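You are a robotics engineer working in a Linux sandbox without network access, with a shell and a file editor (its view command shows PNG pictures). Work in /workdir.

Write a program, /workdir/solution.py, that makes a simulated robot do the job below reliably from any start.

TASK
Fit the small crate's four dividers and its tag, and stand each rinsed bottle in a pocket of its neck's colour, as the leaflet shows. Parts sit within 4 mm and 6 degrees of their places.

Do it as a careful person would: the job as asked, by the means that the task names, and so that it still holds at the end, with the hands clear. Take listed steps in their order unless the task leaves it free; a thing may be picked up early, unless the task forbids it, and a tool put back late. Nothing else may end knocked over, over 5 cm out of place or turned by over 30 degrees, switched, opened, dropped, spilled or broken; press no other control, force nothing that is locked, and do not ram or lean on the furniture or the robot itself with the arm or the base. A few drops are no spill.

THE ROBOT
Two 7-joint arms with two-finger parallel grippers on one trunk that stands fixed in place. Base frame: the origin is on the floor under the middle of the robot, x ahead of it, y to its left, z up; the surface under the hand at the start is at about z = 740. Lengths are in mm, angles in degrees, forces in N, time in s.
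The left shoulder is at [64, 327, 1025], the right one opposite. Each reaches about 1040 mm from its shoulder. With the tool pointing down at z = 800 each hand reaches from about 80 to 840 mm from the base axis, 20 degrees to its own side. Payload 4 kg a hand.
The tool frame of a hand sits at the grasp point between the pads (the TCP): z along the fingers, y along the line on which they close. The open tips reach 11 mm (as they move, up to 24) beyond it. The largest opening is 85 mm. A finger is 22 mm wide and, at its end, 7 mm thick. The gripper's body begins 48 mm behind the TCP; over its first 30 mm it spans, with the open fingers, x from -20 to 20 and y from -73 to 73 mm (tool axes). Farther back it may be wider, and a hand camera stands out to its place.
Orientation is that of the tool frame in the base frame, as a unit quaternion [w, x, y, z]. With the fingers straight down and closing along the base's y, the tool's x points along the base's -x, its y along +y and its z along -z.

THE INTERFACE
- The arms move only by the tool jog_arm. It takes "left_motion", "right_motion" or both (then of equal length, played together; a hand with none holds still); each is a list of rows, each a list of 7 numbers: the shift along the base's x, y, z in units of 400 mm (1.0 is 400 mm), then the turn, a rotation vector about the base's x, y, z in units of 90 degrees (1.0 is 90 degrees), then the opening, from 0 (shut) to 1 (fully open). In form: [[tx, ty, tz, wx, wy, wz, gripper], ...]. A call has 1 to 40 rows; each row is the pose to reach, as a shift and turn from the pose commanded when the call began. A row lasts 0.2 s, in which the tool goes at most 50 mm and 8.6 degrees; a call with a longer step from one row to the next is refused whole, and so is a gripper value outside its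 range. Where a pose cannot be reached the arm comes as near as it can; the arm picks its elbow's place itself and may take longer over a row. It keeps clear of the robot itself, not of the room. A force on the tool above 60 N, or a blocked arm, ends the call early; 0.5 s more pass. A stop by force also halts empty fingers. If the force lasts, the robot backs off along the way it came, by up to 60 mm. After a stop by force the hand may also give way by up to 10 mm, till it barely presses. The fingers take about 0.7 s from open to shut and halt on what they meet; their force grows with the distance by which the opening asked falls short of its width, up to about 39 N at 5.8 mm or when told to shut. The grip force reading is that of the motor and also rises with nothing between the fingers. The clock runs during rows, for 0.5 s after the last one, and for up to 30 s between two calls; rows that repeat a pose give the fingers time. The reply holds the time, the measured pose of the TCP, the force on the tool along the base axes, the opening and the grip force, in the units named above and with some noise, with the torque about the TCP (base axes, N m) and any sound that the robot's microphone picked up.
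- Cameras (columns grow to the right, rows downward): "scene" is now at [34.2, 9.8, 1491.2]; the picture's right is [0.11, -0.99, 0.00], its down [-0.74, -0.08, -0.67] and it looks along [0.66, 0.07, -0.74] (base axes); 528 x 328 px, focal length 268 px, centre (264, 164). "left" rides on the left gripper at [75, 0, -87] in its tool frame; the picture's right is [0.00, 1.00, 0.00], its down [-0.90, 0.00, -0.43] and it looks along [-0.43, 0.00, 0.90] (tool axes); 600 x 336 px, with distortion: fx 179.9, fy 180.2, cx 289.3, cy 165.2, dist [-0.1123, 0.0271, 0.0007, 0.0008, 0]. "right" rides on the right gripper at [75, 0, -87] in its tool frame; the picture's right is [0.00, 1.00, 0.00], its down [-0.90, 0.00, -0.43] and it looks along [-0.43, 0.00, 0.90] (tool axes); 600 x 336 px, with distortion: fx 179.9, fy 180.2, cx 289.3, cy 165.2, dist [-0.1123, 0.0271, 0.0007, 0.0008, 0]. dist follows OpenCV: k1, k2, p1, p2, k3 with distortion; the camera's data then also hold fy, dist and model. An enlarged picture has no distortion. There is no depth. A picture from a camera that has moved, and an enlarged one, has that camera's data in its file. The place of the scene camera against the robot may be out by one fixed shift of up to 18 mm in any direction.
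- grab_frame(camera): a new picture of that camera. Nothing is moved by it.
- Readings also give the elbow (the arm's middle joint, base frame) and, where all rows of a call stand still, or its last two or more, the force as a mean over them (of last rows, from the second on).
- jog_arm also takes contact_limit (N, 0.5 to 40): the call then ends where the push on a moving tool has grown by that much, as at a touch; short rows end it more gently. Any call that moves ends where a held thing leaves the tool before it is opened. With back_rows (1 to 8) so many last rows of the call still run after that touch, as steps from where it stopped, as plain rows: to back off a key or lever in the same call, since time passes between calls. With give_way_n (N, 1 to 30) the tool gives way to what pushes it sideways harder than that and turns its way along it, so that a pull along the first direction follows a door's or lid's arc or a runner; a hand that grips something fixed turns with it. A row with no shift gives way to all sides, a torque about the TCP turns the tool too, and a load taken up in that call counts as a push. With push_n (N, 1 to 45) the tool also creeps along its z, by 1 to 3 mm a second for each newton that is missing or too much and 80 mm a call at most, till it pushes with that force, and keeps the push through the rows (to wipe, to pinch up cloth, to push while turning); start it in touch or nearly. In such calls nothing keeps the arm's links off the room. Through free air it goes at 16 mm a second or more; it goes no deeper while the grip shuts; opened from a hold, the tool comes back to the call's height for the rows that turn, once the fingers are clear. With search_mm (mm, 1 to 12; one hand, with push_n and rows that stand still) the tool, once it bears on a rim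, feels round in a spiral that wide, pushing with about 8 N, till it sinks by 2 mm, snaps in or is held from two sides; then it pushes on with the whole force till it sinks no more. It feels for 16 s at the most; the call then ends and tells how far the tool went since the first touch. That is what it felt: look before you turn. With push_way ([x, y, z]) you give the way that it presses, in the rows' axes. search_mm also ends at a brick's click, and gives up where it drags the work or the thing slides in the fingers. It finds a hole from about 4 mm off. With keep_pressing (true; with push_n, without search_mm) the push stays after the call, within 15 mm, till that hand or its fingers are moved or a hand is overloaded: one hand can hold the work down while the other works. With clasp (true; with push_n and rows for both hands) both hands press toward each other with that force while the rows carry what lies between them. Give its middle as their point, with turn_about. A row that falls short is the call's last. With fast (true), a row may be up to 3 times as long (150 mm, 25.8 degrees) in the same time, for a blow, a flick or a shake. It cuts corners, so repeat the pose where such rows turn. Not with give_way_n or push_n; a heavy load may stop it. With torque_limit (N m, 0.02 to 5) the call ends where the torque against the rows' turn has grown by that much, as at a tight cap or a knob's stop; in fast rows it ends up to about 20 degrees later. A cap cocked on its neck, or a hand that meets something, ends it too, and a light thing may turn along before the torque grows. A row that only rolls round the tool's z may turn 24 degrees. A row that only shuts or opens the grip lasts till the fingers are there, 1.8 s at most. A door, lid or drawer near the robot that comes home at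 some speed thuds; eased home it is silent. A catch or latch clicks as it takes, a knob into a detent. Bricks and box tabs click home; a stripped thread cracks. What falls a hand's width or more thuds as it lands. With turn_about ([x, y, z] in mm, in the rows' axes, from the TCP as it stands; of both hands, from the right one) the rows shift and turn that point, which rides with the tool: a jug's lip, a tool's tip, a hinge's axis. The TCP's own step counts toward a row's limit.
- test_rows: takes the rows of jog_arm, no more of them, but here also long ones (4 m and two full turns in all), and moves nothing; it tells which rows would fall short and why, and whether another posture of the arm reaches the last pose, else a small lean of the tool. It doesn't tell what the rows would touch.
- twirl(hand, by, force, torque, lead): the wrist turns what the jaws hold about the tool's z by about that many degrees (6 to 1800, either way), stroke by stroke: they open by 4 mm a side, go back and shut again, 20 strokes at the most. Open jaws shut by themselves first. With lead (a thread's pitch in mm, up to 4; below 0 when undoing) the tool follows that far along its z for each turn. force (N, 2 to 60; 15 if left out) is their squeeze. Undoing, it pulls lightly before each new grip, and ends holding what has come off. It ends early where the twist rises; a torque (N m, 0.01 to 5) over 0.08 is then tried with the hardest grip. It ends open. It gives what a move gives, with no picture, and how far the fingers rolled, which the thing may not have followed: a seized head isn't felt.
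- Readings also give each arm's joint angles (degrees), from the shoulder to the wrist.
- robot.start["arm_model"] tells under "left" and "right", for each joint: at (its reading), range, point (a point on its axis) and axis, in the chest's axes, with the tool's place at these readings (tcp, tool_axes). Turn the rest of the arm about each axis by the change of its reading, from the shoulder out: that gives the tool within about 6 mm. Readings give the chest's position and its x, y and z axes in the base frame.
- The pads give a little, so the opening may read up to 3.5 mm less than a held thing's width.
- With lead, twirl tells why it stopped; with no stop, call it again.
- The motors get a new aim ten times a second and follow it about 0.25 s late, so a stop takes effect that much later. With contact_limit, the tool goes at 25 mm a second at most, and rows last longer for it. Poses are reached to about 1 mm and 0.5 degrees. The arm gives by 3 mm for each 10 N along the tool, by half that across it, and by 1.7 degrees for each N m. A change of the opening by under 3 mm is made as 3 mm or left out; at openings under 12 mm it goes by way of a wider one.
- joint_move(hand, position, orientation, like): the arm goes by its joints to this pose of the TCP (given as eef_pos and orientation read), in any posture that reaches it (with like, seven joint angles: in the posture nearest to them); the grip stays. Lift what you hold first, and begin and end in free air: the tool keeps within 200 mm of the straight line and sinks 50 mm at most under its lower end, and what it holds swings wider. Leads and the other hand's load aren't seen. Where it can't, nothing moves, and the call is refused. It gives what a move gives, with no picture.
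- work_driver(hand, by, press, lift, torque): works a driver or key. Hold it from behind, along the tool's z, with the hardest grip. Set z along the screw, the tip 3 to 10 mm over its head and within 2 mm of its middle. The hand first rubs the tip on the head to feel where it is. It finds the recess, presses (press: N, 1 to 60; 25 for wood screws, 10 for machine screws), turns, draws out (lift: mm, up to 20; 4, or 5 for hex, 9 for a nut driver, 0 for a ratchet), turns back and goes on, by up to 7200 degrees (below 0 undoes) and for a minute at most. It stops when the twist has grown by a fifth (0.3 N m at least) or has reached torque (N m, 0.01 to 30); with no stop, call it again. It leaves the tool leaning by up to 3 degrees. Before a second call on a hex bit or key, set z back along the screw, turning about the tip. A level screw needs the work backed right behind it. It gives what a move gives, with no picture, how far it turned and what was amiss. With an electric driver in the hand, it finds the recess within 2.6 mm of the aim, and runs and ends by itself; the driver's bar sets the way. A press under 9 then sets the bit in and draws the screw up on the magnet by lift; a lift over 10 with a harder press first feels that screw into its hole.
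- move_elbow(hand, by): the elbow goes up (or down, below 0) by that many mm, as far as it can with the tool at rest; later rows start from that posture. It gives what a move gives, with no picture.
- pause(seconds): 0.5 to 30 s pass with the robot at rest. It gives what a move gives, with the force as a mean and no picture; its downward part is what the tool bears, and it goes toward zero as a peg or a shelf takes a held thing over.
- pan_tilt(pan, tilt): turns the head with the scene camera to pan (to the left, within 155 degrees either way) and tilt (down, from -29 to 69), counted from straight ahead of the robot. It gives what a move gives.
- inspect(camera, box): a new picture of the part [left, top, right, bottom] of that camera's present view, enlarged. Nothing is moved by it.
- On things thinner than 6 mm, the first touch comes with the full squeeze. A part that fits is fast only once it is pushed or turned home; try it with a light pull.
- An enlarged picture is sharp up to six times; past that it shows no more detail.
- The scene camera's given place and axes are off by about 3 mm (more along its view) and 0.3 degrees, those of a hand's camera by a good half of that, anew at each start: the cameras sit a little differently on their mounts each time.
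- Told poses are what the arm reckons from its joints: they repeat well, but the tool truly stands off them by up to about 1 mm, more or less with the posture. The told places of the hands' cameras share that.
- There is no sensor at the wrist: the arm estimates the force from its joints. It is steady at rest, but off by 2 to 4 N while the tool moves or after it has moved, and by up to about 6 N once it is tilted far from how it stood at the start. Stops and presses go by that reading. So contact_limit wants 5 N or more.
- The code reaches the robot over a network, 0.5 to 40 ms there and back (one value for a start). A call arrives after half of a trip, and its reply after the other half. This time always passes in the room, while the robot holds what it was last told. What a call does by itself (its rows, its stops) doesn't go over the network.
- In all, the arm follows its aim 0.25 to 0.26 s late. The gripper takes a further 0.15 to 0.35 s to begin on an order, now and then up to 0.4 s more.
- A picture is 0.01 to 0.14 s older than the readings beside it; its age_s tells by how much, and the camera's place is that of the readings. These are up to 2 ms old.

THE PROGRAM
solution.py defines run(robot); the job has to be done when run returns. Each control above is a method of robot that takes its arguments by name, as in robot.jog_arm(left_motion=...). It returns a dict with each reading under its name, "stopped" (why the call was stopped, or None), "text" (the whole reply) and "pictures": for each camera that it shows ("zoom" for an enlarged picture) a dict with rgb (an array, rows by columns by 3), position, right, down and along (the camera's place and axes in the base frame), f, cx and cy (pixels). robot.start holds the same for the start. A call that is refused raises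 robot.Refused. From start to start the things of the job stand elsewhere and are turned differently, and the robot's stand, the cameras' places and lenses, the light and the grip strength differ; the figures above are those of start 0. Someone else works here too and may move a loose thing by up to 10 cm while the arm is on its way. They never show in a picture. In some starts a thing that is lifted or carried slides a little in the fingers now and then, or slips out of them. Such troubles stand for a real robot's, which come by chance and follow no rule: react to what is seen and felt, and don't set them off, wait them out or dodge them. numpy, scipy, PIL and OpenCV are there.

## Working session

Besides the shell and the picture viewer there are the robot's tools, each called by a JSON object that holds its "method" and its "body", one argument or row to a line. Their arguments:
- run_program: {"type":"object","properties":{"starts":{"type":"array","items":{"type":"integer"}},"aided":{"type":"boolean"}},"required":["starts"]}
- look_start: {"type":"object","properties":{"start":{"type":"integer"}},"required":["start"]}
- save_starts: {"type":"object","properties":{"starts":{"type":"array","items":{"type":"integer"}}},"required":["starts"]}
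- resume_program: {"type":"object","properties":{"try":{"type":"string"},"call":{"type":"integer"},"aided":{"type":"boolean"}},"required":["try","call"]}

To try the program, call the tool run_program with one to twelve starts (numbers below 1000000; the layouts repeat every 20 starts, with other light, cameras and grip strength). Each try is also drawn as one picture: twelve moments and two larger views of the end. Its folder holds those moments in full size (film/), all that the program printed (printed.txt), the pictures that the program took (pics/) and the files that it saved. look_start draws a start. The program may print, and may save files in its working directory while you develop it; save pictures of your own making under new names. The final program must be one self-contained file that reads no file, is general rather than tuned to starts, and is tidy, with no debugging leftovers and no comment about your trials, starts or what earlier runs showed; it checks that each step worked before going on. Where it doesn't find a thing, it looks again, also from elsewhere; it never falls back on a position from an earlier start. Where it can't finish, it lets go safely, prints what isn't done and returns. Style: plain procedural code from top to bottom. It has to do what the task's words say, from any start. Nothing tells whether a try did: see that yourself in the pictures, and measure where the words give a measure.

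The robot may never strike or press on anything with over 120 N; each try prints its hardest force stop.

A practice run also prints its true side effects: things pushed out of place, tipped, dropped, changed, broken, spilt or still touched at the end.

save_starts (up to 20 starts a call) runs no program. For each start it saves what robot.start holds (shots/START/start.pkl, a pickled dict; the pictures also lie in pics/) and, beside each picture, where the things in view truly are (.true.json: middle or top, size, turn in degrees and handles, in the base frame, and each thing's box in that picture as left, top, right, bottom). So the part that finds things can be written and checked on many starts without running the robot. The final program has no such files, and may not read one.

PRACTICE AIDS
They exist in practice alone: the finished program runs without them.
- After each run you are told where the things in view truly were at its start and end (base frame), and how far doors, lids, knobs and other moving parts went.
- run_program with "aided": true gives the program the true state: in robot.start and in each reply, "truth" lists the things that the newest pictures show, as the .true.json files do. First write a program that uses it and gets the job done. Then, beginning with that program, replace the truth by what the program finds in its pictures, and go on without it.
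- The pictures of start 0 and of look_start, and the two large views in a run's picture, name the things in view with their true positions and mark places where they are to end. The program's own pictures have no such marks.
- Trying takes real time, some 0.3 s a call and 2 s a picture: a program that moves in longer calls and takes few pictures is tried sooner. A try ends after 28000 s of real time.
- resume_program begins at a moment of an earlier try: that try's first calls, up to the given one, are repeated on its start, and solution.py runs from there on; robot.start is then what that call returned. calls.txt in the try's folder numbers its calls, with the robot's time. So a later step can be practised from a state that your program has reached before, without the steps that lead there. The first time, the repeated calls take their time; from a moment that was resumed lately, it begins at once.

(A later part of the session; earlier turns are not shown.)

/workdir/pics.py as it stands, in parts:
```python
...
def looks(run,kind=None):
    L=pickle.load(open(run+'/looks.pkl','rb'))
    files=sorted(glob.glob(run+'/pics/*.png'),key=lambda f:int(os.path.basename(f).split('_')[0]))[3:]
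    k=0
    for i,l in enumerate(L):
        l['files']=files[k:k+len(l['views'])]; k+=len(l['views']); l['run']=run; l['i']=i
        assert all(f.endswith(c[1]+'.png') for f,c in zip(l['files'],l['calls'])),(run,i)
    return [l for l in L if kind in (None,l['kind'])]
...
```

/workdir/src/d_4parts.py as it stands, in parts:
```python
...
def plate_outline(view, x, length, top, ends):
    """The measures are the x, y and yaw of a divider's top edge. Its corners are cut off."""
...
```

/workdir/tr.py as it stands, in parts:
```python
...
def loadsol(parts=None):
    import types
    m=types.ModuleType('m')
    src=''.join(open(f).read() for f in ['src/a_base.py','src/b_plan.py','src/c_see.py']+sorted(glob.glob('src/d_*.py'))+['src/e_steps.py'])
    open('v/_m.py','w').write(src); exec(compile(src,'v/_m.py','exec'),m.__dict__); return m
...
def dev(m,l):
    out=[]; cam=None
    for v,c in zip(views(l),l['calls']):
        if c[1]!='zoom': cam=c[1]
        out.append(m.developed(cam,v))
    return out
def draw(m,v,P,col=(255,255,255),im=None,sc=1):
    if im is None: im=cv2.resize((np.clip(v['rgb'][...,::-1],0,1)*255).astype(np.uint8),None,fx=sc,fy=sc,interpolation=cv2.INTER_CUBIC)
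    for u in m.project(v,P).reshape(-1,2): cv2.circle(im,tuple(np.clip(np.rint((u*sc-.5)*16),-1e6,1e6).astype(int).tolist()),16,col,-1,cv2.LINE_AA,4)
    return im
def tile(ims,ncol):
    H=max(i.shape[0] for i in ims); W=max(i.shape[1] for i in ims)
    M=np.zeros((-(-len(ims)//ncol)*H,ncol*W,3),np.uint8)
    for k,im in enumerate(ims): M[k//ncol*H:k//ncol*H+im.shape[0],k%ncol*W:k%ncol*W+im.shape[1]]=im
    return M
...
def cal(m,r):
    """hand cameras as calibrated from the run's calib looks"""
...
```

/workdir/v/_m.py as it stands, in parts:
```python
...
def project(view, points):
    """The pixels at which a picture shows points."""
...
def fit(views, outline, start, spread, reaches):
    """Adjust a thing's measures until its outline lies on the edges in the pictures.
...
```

View /workdir/v/a.png

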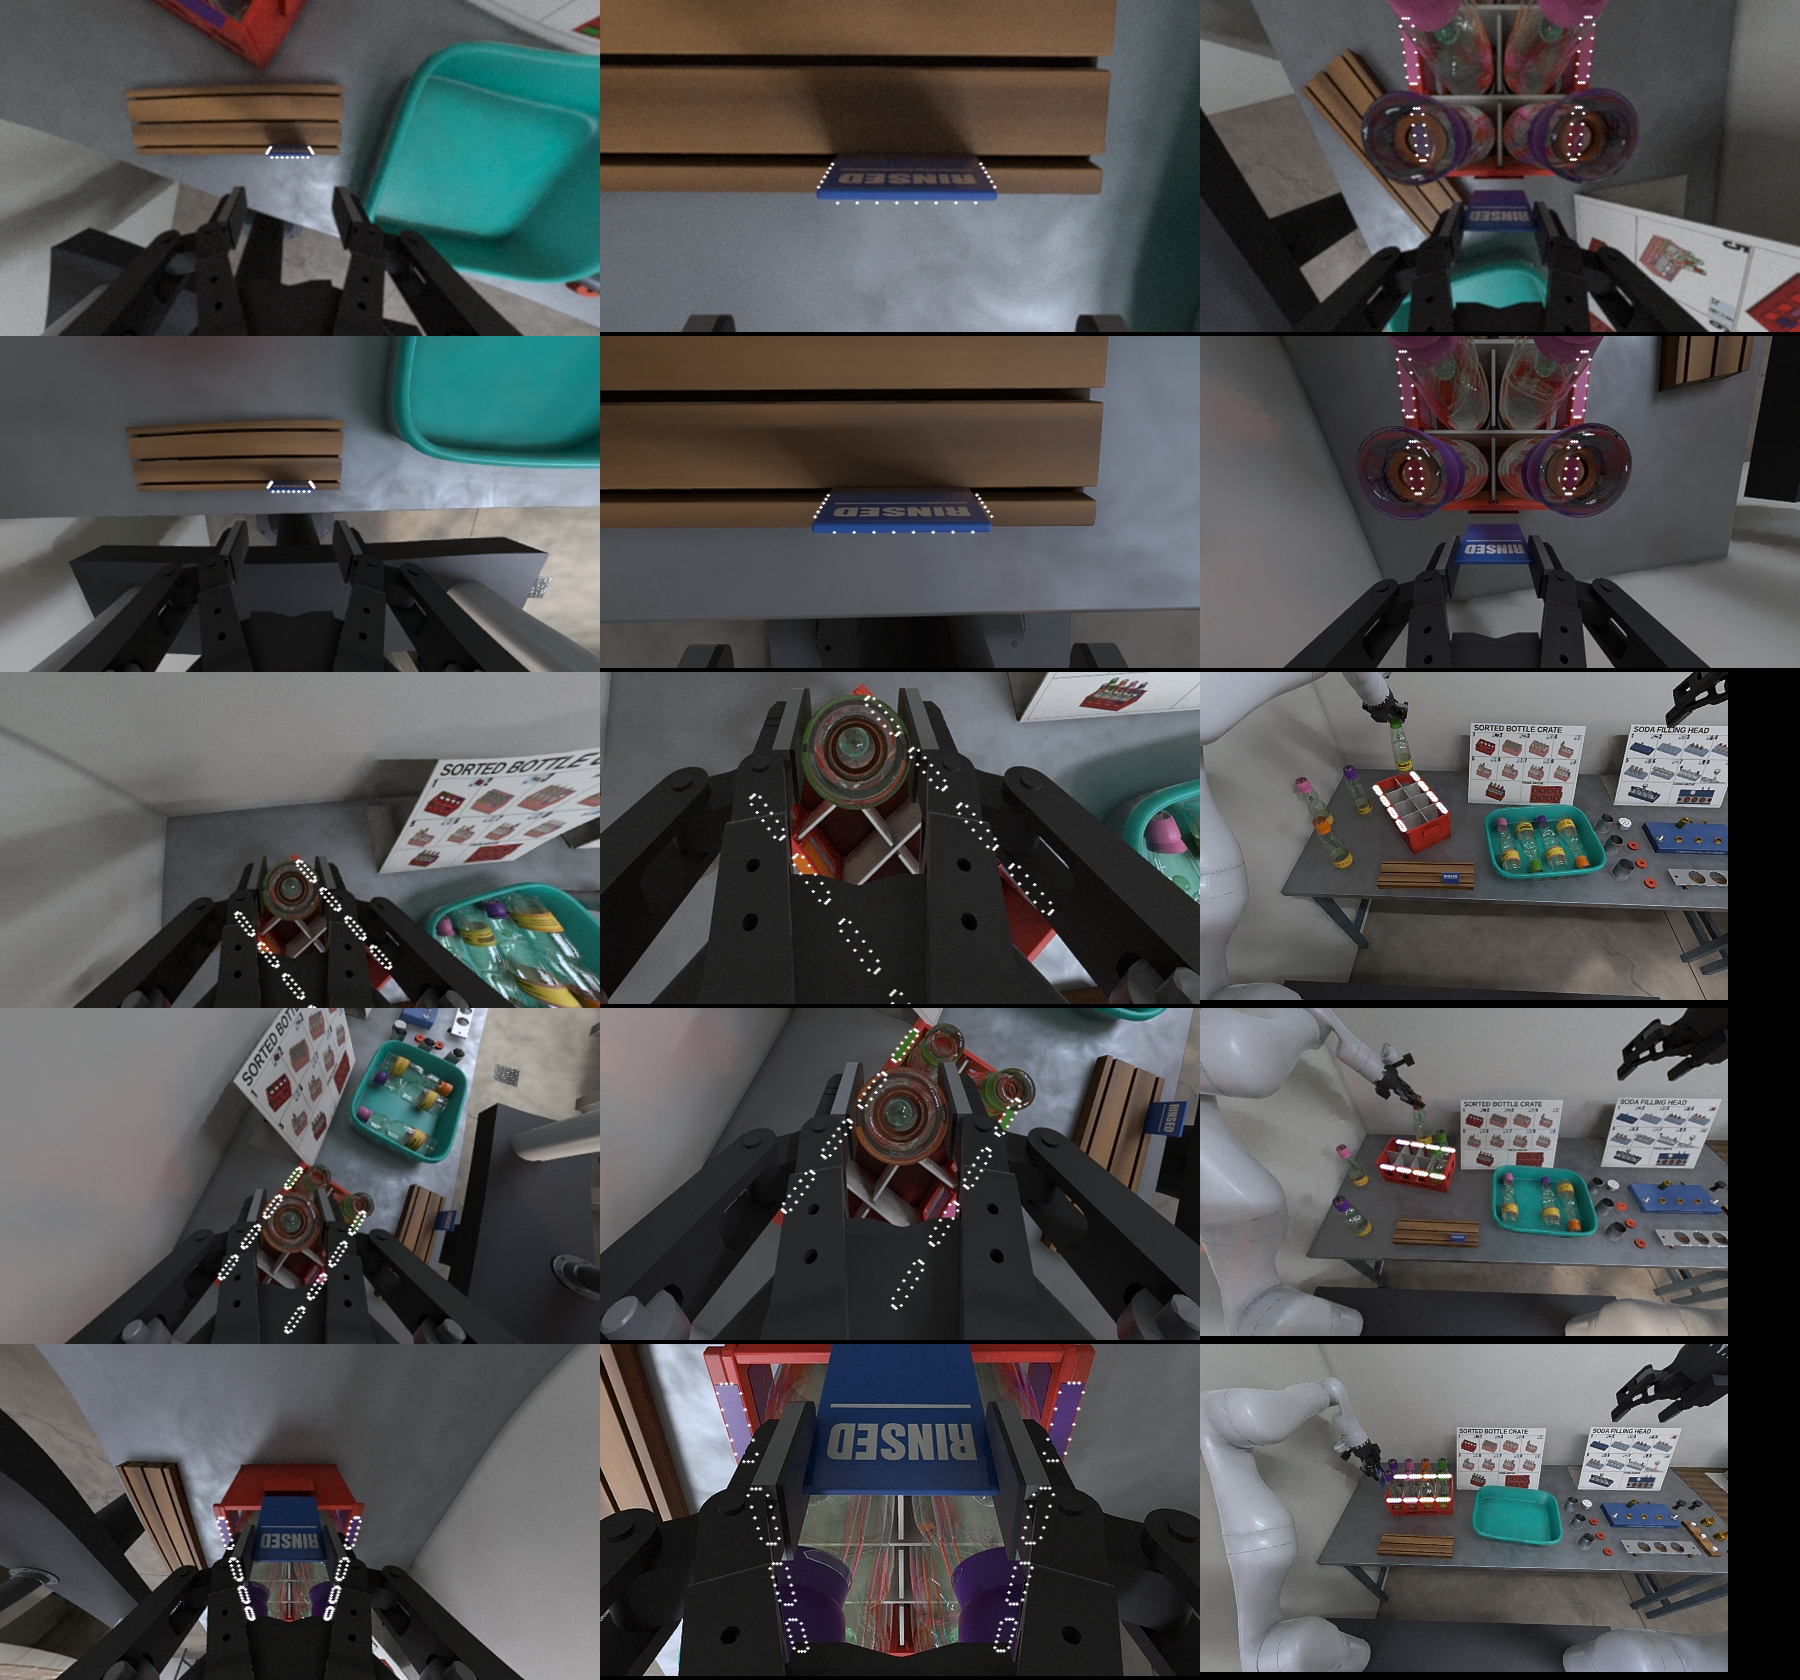

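```bash
cd /workdir && export OMP_NUM_THREADS=1
cat > t_x.py <<'E'
from tr import *
m=loadsol(); ims=[]
for r,i in (('33',12),('23',18),('20',15),('20',18),('33',9),('36',15)):
    r='runs/010_start'+r; cal(m,r); l=looks(r)[i]; V=dev(m,l); pl=l['plate']; n=pl['length']
    x,d,a=m.fit(V[1:3],lambda v,x:m.plate_outline(v,x,n,858,(1,-1)),pl['place'],[4,4,2],(5,2,1.2,1.2))
    for v,e in zip(V[1:3],(1,-1)):
        P=m.plate_outline(v,x,n,858,(e,))[1]; u=m.project(v,P[-1]).astype(int); sc=5
        im=draw(m,dict(v,rgb=v['rgb']*1.3),P,col=(0,0,255),sc=sc); im=cv2.copyMakeBorder(im,200,200,200,200,0)
        ims.append(im[sc*u[1]+200-150:sc*u[1]+200+150,sc*u[0]+200-100:sc*u[0]+200+100])
cv2.imwrite('v/a.png',tile(ims,6))
E
python3 t_x.py
```

```text
(no output)
```

View /workdir/v/a.png

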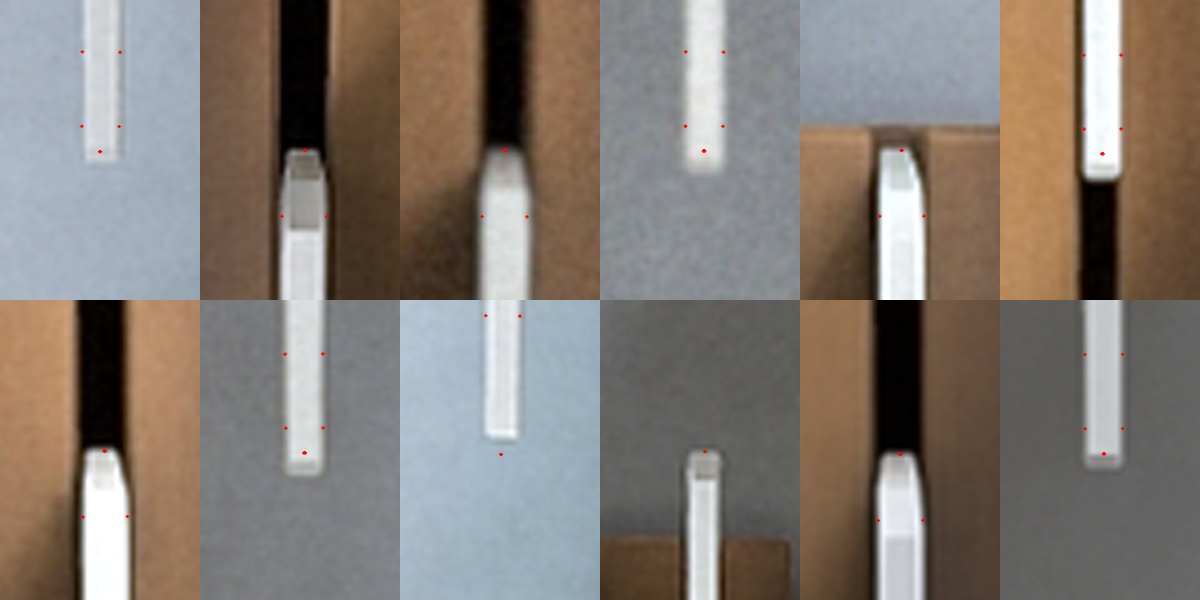

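```bash
cd /workdir && cat build.sh && wc -l src/* && cat src/a_base.py
```

```text
#!/bin/sh
# build.sh [dev file] -> solution.py
cd /workdir; cat src/a_base.py src/b_plan.py src/c_see.py $(ls src/d_*.py 2>/dev/null) src/e_steps.py $1 > solution.py; python3 -m py_compile solution.py
  229 src/a_base.py
  262 src/b_plan.py
  104 src/c_see.py
  123 src/d_1core.py
   51 src/d_2things.py
   73 src/d_3bottles.py
   72 src/d_4parts.py
  270 src/dev.py
  270 src/dev_old.py.txt
  565 src/e_steps.py
   26 src/probe1.py
   24 src/probe2.py
 2069 total
"""Fit the crate's dividers, sort the bottles into it and put its tag in, in the leaflet's order.

Lengths are in mm and angles in degrees, in the robot's base frame. The crate's own frame has
its origin in the middle of the pockets and x toward the purple end.
"""
import itertools
import math

import cv2
import numpy as np
from scipy.optimize import least_squares
from scipy.sparse.csgraph import dijkstra
from scipy.spatial import Delaunay
from scipy.spatial.transform import Rotation

# ---------------------------------------------------------------------------- the things

TABLE = 740.0
COLOURS = ("green", "orange", "pink", "purple")
PITCH = 69.0                       # from pocket to pocket
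RIM = TABLE + 120.0
FLOOR = TABLE + 6.0                # inside the crate
CRATE_HALF = np.array([153.0, 82.0])
HOLDER_X, HOLDER_TOP, HOLDER_FLOOR = 145.5, TABLE + 102.0, TABLE + 75.0
LONG, SHORT, DIVIDER_HEIGHT, THICK = 274.0, 136.0, 110.0, 3.0
TAG_WIDTH, TAG_HEIGHT = 50.0, 75.0
CORNER = 3.0                       # is cut off a divider's corners
RACK_HALF, RACK_FLOOR, RACK_TOP = np.array([150.0, 46.0]), TABLE + 8.0, TABLE + 26.0
RACK_PLACES = [(LONG, 0.0, 34.0), (SHORT, -80.0, 0.0), (SHORT, 80.0, 0.0), (SHORT, -80.0, -34.0), (SHORT, 80.0, -34.0)]
TUB_HALF, TUB_RIM = np.array([185.0, 149.0]), TABLE + 70.0
BOTTLE_HEIGHT, BOTTLE_RADIUS, COLLAR_RADIUS = 228.0, 29.0, 18.0
COLLAR_GRIP, BODY_GRIP = 215.0, 100.0      # above the bottle's foot
WALL_MIDDLE, WALL_THICK = 75.5, 13.0       # of the crate's long walls, at the rim
CLUTTER_TOP = TABLE + 270.0        # nothing on the table is taller
PATCH_Y, PATCH_HALF = 75.15, (24.25, 5.15)  # of the coloured patches on the rim
COLLAR_MIDDLE, LABEL_MIDDLE = 205.0, 52.0  # above the bottle's foot
HUES = {"red": (3, 11, 0.4, 2), "orange": (25, 11, 0.64, 2), "yellow": (47, 10, 0.42, 2), "green": (100, 30, 0.42, 2),
        "teal": (179, 14, 0.3, 2), "blue": (222, 16, 0.35, 2), "purple": (275, 31, 0.3, 2), "pink": (333, 22, 0.25, 0.68),
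        "brown": (27, 10, 0.33, 0.7)}      # hue, its tolerance, least and most saturation

# ---------------------------------------------------------------------------- the robot

HANDS = ("left", "right")
UP = np.array([0.0, 0.0, 1.0])
FINGERS_DOWN = np.diag([1.0, -1.0, -1.0])  # the hand's camera is on the far side
HOME = np.array([0.0, -8.0, 0.0, 72.0, 0.0, 90.0, 0.0])
CAMERA = np.array([75.0, 0.0, -87.0])      # in the tool's frame
WRIST_BACK = 309.0                 # from the TCP to the wrist's middle
WRIST_REACH = 715.0                # from the shoulder, with the elbow still a little bent
FULL_OPENING = 85.0
TIP = 24.0                         # from the TCP to the ends of the shut fingers
UNFIT = 1000.0                     # the cost from which a route is not taken

# ---------------------------------------------------------------------------- how things are handled

PLATE_GRIP, TAG_GRIP = DIVIDER_HEIGHT - 8.0, TAG_HEIGHT - 3.0      # the TCP above their lower edge
BODY_SHORT = 4.0                   # the TCP stays this far short of a lying bottle's axis
PLATE_OPENING, TAG_OPENING, COLLAR_OPENING, BODY_OPENING = 24.0, 62.0, 56.0, 68.0
PLATE_CARRY, BOTTLE_CARRY = RIM + PLATE_GRIP + 18.0, RIM + COLLAR_GRIP + 20.0    # heights of the TCP
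TAG_CARRY, HAND_OVER = RIM + TAG_GRIP + 8.0, TABLE + 210.0
PLATE_TILTS, BOTTLE_TILTS, TAG_TILTS = (0, 12, -12, 25, -25), (0, 14, 27, 40), (10, 17, 25)
SWIVELS = np.array([0.0, -25.0, 25.0, -50.0, 50.0, -80.0, 80.0])
CENTRED = 2.2                      # a bottle this near to its pocket's middle is left there
NUDGES = [(0, 0, 0), (1.5, 0, 0), (-1.5, 0, 0), (0, 1.5, 0), (0, -1.5, 0), (3, 0, 0), (-3, 0, 0)]

S = {}    # the robot, its latest readings and its models
W = {}    # what has been seen of the table


class Setback(Exception):
    """A step did not work; it may be tried again after a new look."""


# ---------------------------------------------------------------------------- geometry

def unit(v):
    return np.asarray(v, float) / np.linalg.norm(v, axis=-1, keepdims=True)


def turn_by(vector):
    """The rotation matrix of a rotation vector in degrees."""
    return Rotation.from_rotvec(vector, degrees=True).as_matrix()


def turn_between(a, b):
    """The rotation vector, in degrees, that takes the frames a to the frames b."""
    return Rotation.from_matrix(b @ np.swapaxes(a, -1, -2)).as_rotvec(degrees=True)


def yawed(angle):
    c, s = math.cos(math.radians(angle)), math.sin(math.radians(angle))
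    return np.array([[c, -s, 0.0], [s, c, 0.0], [0.0, 0.0, 1.0]])


def heading(v):
    return math.degrees(math.atan2(v[1], v[0]))


def wrapped(angle):
    return (angle + 180.0) % 360.0 - 180.0


def frame(z, x):
    """The frame with this z axis whose x axis is nearest to x."""
    z = unit(z)
    x = unit(x - z * np.dot(x, z))
    return np.stack([x, np.cross(z, x), z], axis=1)


def pointing(yaw, tilt=0.0):
    """The tool with its camera toward yaw and its fingers leaning that way by tilt."""
    return yawed(yaw) @ turn_by([0.0, -tilt, 0.0]) @ FINGERS_DOWN


def at_height(p, z):
    return np.array([p[0], p[1], z])


def placed(place, points):
    """Points of a thing's own frame in the base frame; place is its x, y and yaw."""
    return np.asarray(points, float) @ yawed(place[2]).T + [place[0], place[1], 0.0]


def box_distance(points, place, half, top):
    """How far the points are from a box that stands on the table; below 0 inside it."""
    local = (points - [place[0], place[1], 0.0]) @ yawed(place[2])
    d = np.stack([abs(local[..., 0]) - half[0], abs(local[..., 1]) - half[1], local[..., 2] - top], -1)
    return np.linalg.norm(np.maximum(d, 0.0), axis=-1) + np.minimum(d.max(-1), 0.0)


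def segment_distance(points, a, b):
    along = np.clip(((points - a) * (b - a)).sum(-1) / (((b - a) ** 2).sum(-1) + 1e-9), 0.0, 1.0)
    return np.linalg.norm(points - a - along[..., None] * (b - a), axis=-1)


def pocket(crate, colour, side):
    """The middle of a pocket's floor."""
    return placed(crate, [(COLOURS.index(colour) - 1.5) * PITCH, side * PITCH / 2, FLOOR])


# ---------------------------------------------------------------------------- readings and moves

def call(control, **arguments):
    reply = getattr(S["robot"], control)(**arguments)
    if "left_eef_pos" in reply:
        S["now"] = reply
    return reply


def pose(hand):
    """The TCP and the tool's frame, as last commanded."""
    return S["aim"][hand]


def note_aim(hand, goal=None):
    """Keep the pose that was asked for if the hand is there, else the one that it reads."""
    w, x, y, z = S["now"][hand + "_orientation"]
    p, R = np.array(S["now"][hand + "_eef_pos"], float), Rotation.from_quat([x, y, z, w]).as_matrix()
    there = goal and np.linalg.norm(p - goal[0]) < 1.3 and np.linalg.norm(turn_between(R, goal[1])) < 0.5
    S["aim"][hand] = goal if there else (p, R)


def joints(hand):
    return np.array(S["now"][hand + "_joint angles"], float)


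def opening(hand):
    return S["now"][hand + "_opening"]


def other(hand):
    return "right" if hand == "left" else "left"


def send(hand, path, **options):
    """Run poses as rows of one call and return why it stopped, if it did."""
    p0, R0 = pose(hand)
    grip = S["grip"][hand] / FULL_OPENING
    rows = [[float(v) for v in (*(p - p0) / 400.0, *turn_between(R0, R) / 90.0, grip)] for p, R in path]
    stopped = call("jog_arm", **{hand + "_motion": rows}, **options)["stopped"]
    note_aim(hand, None if stopped else path[-1])
    return stopped


def eased(a, b, step):
    """The poses of a straight move from a to b that starts and ends gently."""
    turn = turn_between(a[1], b[1])
    count = math.ceil(max(np.linalg.norm(b[0] - a[0]) / step, np.linalg.norm(turn) / (step / 5.6), 1e-6)) + 2
    speed = np.minimum(np.minimum(np.arange(1, count + 1), np.arange(count, 0, -1)), 3)
    return [(a[0] + f * (b[0] - a[0]), turn_by(f * turn) @ a[1]) for f in np.cumsum(speed) / speed.sum()]


def move(hand, *poses, step=45.0):
    """Go through the poses in straight lines, in free air."""
    for goal in poses:
        if np.allclose(pose(hand)[0], goal[0], atol=0.05) and np.allclose(pose(hand)[1], goal[1], atol=1e-3):
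            continue
        path = eased(pose(hand), goal, step)
        for first in range(0, len(path), 22):
            stopped = send(hand, path[first:first + 22])
            if stopped:
                raise Setback(stopped)
        if np.linalg.norm(pose(hand)[0] - goal[0]) > 12.0:
            raise Setback(f"the {hand} hand fell short")


def feel(hand, goal, limit=7.0, first=0.0, last=0.0):
    """Creep to a pose, most gently over the first and the last stretch; True if something was touched."""
    p, R = pose(hand)
    length, runs = max(np.linalg.norm(goal[0] - p), 0.1), [0.0]
    while runs[-1] < length:
        quick = min(20.0, length - last - runs[-1]) if runs[-1] >= first else 0.0
        runs.append(min(length, runs[-1] + max(2.5, quick)))
    turn = turn_between(R, goal[1])
    path = [(p + f * (goal[0] - p), turn_by(f * turn) @ R) for f in np.array(runs[1:]) / length]
    return any(send(hand, path[k:k + 40], contact_limit=limit) for k in range(0, len(path), 40))


def set_grip(hand, width):
    if abs(width - S["grip"][hand]) > 1.0:
        S["grip"][hand] = width
        send(hand, [pose(hand)] * 2)


def shifted(hand, by):
    p, R = pose(hand)
    return p + by, R
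```

```bash
cd /workdir && cat src/c_see.py src/d_1core.py
```

```text
# ---------------------------------------------------------------------------- pictures

def project(view, points):
    """The pixels at which a picture shows points."""
    d = np.asarray(points, float) - view["position"]
    depth = np.maximum(d @ view["along"], 1.0)
    x, y = d @ view["right"] / depth, d @ view["down"] / depth
    if view.get("dist") is not None:
        k1, k2, p1, p2, _ = view["dist"]
        r2 = x * x + y * y
        k = 1.0 + k1 * r2 + k2 * r2 * r2
        x, y = x * k + 2 * p1 * x * y + p2 * (r2 + 2 * x * x), y * k + p1 * (r2 + 2 * y * y) + 2 * p2 * x * y
    return np.stack([view["cx"] + view["f"] * x, view["cy"] + view.get("fy", view["f"]) * y], -1)


def trued(view, errors):
    """A picture with its camera shifted and turned along its own axes."""
    axes = np.array([view["right"], view["down"], view["along"]])
    right, down, along = turn_by(errors[3:]) @ axes
    return dict(view, position=view["position"] + errors[:3] @ axes, right=right, down=down, along=along)


def developed(camera, raw):
    """A picture with the camera's place corrected and its colour cast taken out."""
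    rgb = np.asarray(raw["rgb"], np.float32)[..., :3] / 255.0
    if camera not in S["gains"]:
        pixels = cv2.blur(rgb, (5, 5)).reshape(-1, 3)
        light = pixels.max(1)
        grey = pixels[(pixels.min(1) > 0.68 * light) & (light > 0.2) & (light < 0.95)]
        S["gains"][camera] = np.median(grey.mean(1, keepdims=True) / grey, axis=0) if len(grey) else np.float32(1.0)
    view = {key: np.array(raw[key], float) for key in ("position", "right", "down", "along")}
    view.update({key: raw[key] for key in ("f", "fy", "cx", "cy", "dist") if raw.get(key) is not None})
    return trued(dict(view, rgb=rgb * S["gains"][camera], maps={}, camera=camera), S["errors"][camera])


def picture(camera):
    return developed(camera, call("grab_frame", camera=camera)["pictures"][camera])


def enlarged_box(camera, box):
    return developed(camera, call("inspect", camera=camera, box=[float(v) for v in box])["pictures"]["zoom"])


def enlarged(whole, points, most=4.0):
    """A picture of the part of the whole view that holds the points."""
    size = np.array(whole["rgb"].shape[1::-1], float)
    pixels = np.clip(project(whole, points).reshape(-1, 2), 0.0, size)
    low, high = pixels.min(0), pixels.max(0)
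    half = size / 2 * np.clip(((high - low) / size).max(), 1.0 / most, 0.9)
    middle = np.clip((low + high) / 2, half, size - half)
    return enlarged_box(whole["camera"], [*(middle - half), *(middle + half)])


def stitched(whole, parts):
    """The scene camera's picture at three times the size, filled in with enlarged parts."""
    view = dict(whole, f=3.0 * whole["f"], cx=3.0 * whole["cx"], cy=3.0 * whole["cy"], maps={},
                rgb=cv2.resize(whole["rgb"], None, fx=3, fy=3, interpolation=cv2.INTER_LINEAR))
    for part in parts:
        k = view["f"] / part["f"]
        onto = np.array([[k, 0.0, view["cx"] - 0.5 - k * (part["cx"] - 0.5)], [0.0, k, view["cy"] - 0.5 - k * (part["cy"] - 0.5)]])
        size = view["rgb"].shape[1::-1]
        covered = cv2.warpAffine(np.ones(part["rgb"].shape[:2], np.float32), onto, size) > 0.4
        view["rgb"][covered] = cv2.warpAffine(part["rgb"], onto, size, borderMode=cv2.BORDER_REPLICATE)[covered]
    return view


def around(point, radius):
    return point + radius * np.vstack([np.eye(3), -np.eye(3)])


def set_crate(place):
    W["crate"] = np.array(place, float)
    W["boxes"]["crate"] = W["crate"], CRATE_HALF, RIM
    for bottle in W["bottles"]:
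        if "side" in bottle:
            bottle["foot"] = pocket(place, bottle["colour"], bottle["side"])


def set_tub(place):
    """Note the tub, and the room behind it in which the leaflet leans back."""
    W["boxes"]["tub"] = place, TUB_HALF, TUB_RIM
    W["boxes"]["leaflet's foot"] = (place[0] + 320.0, place[1] + 62.0, 0.0), (120.0, 256.0), TABLE + 130.0
    W["boxes"]["leaflet"] = (place[0] + 350.0, place[1] + 62.0, 0.0), (100.0, 256.0), TABLE + 265.0
    W["far_bound"] = max(W["far_bound"], place[0] + 400.0)


def note_ground():
    """Remember where things have stood: the table reaches at least that far."""
    for name in ("crate", "rack", "tub"):
        place, half, _ = W["boxes"][name]
        W["ground"] += [placed(place, [x * half[0], y * half[1], 0.0])[:2] for x in (-0.8, 0.8) for y in (-0.7, 0.7)]
    W["ground"] += [bottle["foot"][:2] for bottle in W["bottles"]]
    W["left_bound"] = max([W["left_bound"]] + [bottle["foot"][1] + 39.0 for bottle in W["bottles"]])


def begin_seeing():
    S.update(gains={}, errors={camera: np.zeros(6) for camera in ("scene", *HANDS)}, patch_edges=patch_edges())
    W.update(bottles=[], boxes={}, ground=[], crowded=[], fitted=set(), left_bound=450.0, far_bound=900.0, stale=True)


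def divider_is_in(length, offset):
    return (length, offset) in W["fitted"]


# ---------------------------------------------------------------------------- finding things in pictures

def share(rgb, colour):
    """How surely pixels have a colour, from 0 to 1."""
    hue, saturation, value = np.moveaxis(cv2.cvtColor(rgb, cv2.COLOR_RGB2HSV), -1, 0)
    middle, width, least, most = HUES[colour]
    return (np.clip((width - abs(wrapped(hue - middle))) / 4.0 + 0.5, 0.0, 1.0) * np.clip((value - 0.06) / 0.04, 0.0, 1.0)
            * np.clip(np.minimum(saturation - least, most - saturation) / 0.1 + 0.5, 0.0, 1.0))


def pixels_at(image, pixels):
    """An image's values at pixels of any array shape; 0 outside it."""
    flat = np.clip(pixels.reshape(-1, 2) - 0.5, -9.0, 9999.0).astype(np.float32)
    padded = np.resize(flat, (-(-len(flat) // 512), 512, 2))
    values = cv2.remap(image, padded, None, cv2.INTER_LINEAR)
    return values.reshape(-1, *image.shape[2:])[:len(flat)].reshape(pixels.shape[:-1] + image.shape[2:])


def colour_map(view, colour):
    """How surely each pixel has a colour; "light" stands for thin lines that are lighter than both their sides."""
    if colour not in view["maps"]:
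        rgb = cv2.GaussianBlur(view["rgb"], (0, 0), 0.7)
        if colour == "light":
            beside = cv2.morphologyEx(rgb.min(-1), cv2.MORPH_OPEN, cv2.getStructuringElement(cv2.MORPH_ELLIPSE, (7, 7)))
            view["maps"][colour] = (np.clip(8.0 * (rgb.min(-1) - beside) / (beside + 0.1) - 0.2, 0.0, 1.0)
                                    * np.clip(8.0 * (rgb.min(-1) / (rgb.max(-1) + 1e-3) - 0.62), 0.0, 1.0))
        else:
            view["maps"][colour] = share(rgb, colour)
    return view["maps"][colour]


def shows(view, colour, points):
    """How surely the picture shows a colour at points of the room."""
    return pixels_at(colour_map(view, colour), project(view, points))


def search(view, marks, middle, reach, step, yaws):
    """The place (x, y, yaw) at which a thing's marks match best, and how well, up to 1.

    Marks are a colour, a weight and points in the thing's frame; under 0 the colour must be absent.
    """
    size = 2 * round(reach / step) + 1
    rim = math.ceil(max(np.hypot(p[0], p[1]) for _, _, points in marks for p in points) / step) + 1
    x, y = (np.mgrid[:size + 2 * rim, :size + 2 * rim] - size // 2 - rim) * step + np.reshape(middle[:2], (2, 1, 1))
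    layers = {(colour, z): shows(view, colour, np.stack([x, y, np.full(x.shape, z)], -1))
              for colour, z in {(colour, p[2]) for colour, _, points in marks for p in points}}
    best = np.array([*middle[:2], yaws[0]]), -np.inf
    for yaw in yaws:
        total = np.zeros((size, size), np.float32)
        for colour, weight, points in marks:
            for p, (i, j, _) in zip(points, np.rint(placed((0.0, 0.0, yaw), points) / step).astype(int) + rim):
                total += weight * layers[colour, p[2]][i:i + size, j:j + size]
        total = cv2.GaussianBlur(total, (3, 3), 0.6)
        i, j = np.unravel_index(total.argmax(), total.shape)
        if total[i, j] > best[1]:
            best = np.array([x[i + rim, 0], y[0, j + rim], yaw]), total[i, j]
    return best[0], best[1] / sum(weight * len(points) for _, weight, points in marks if weight > 0)


def find_edges(view, points, along, outward, inside, beyond, reach):
    """Seek each edge of an outline within reach of where it is expected.

    The edges run along one direction and have a colour inside them; beyond may name the
    colour outside. Returned are their normals in the picture, how far along these they lie,
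    the pixels to a mm, and which of them were found.
    """
    pixels = project(view, points)
    tangent = unit(project(view, points + 0.5 * along) - pixels + 1e-9)
    normal = tangent[:, ::-1] * [1.0, -1.0]
    normal *= np.sign(((project(view, points + 0.5 * outward) - pixels) * normal).sum(1) + 1e-9)[:, None]
    scale = view["f"] / np.maximum((points - view["position"]) @ view["along"], 30.0)
    count, gap = math.ceil(2.0 * (reach * scale.max() + 1.0)), 5
    offsets = 0.5 * np.arange(-count - gap, count + gap + 1)
    rgb = np.mean([pixels_at(view["rgb"], (pixels + k * tangent)[:, None] + offsets[:, None] * normal[:, None])
                   for k in (-1.0, 0.0, 1.0)], axis=0)
    rgb = cv2.GaussianBlur(rgb, (7, 1), 1.2)
    inner, outer = rgb[:, :-2 * gap], rgb[:, 2 * gap:]
    likely = np.zeros(inner.shape[:2])
    for colour, next_to in set(zip(inside, beyond)):
        rows = (inside == colour) & (beyond == next_to)
        if colour == "light":
            likely[rows] = np.clip(4.0 * (inner[rows].min(-1) / (outer[rows].min(-1) + 0.02) - 1.05), 0.0, 1.0)
        else:
            apart = share(outer[rows], next_to) if next_to else 1.0 - share(outer[rows], colour)
            likely[rows] = share(inner[rows], colour) * apart
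    change = np.maximum(((rgb[:, gap - 1:-gap - 1] - rgb[:, gap + 1:1 - gap]) * unit(inner - outer + 1e-6)).sum(-1), 0.0)
    offsets, rows = offsets[gap:-gap], np.arange(len(points))
    peak = np.pad((change[:, 1:-1] >= change[:, :-2]) & (change[:, 1:-1] >= change[:, 2:]), ((0, 0), (1, 1)))
    near = np.maximum(0.0, 1.0 - 0.7 * (offsets / (reach * scale[:, None] + 1.0)) ** 2)
    k = np.clip((peak * likely * near * np.sqrt(change)).argmax(1), 1, len(offsets) - 2)
    before, at, after = (change[rows, k + i] for i in (-1, 0, 1))
    offset = offsets[k] + 0.25 * np.clip((after - before) / (2.0 * at - before - after + 1e-9), -2.0, 2.0)
    spot = pixels + offset[:, None] * normal
    framed = ((spot > 4.0) & (spot < np.array(view["rgb"].shape[1::-1]) - 4.0)).all(1)
    return normal, (spot * normal).sum(1), scale, framed & peak[rows, k] & (likely[rows, k] > 0.3) & (at > 0.008)


def fit(views, outline, start, spread, reaches):
    """Adjust a thing's measures until its outline lies on the edges in the pictures.

    outline(view, measures) gives the first arguments of find_edges; spread tells how well the
    measures are known beforehand. Returned are the measures, their uncertainty and the share
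    of the edges that agree with them.
    """
    x, spread = np.array(start, float), np.array(spread, float)
    for reach in reaches:
        normal, wanted, scale, found = map(np.concatenate, zip(*[find_edges(*outline(view, x), reach) for view in views]))
        noise = np.hypot(0.35 / scale, 0.2)

        def misses(x):
            pixels = np.concatenate([project(*outline(view, x)[:2]) for view in views])
            return ((pixels * normal).sum(1) - wanted) / scale

        slopes = np.stack([(misses(x + step) - misses(x - step)) / 0.1 for step in 0.05 * np.eye(len(x))], 1)
        miss = misses(x)
        for tolerance in np.geomspace(reach, reach / 4.0, 6):
            weights = found / noise ** 2 / (1.0 + miss ** 2 / (tolerance ** 2 + 4.0 * noise ** 2)) ** 2 / 4.0
            square = slopes.T * weights @ slopes + np.diag(spread ** -2.0)
            step = np.linalg.solve(square, (start - x) / spread ** 2 - slopes.T * weights @ miss)
            x, miss = x + step, miss + slopes @ step
    return x, np.sqrt(np.diag(np.linalg.inv(square))), np.mean(found & (abs(miss) < 3.0 * noise))
```

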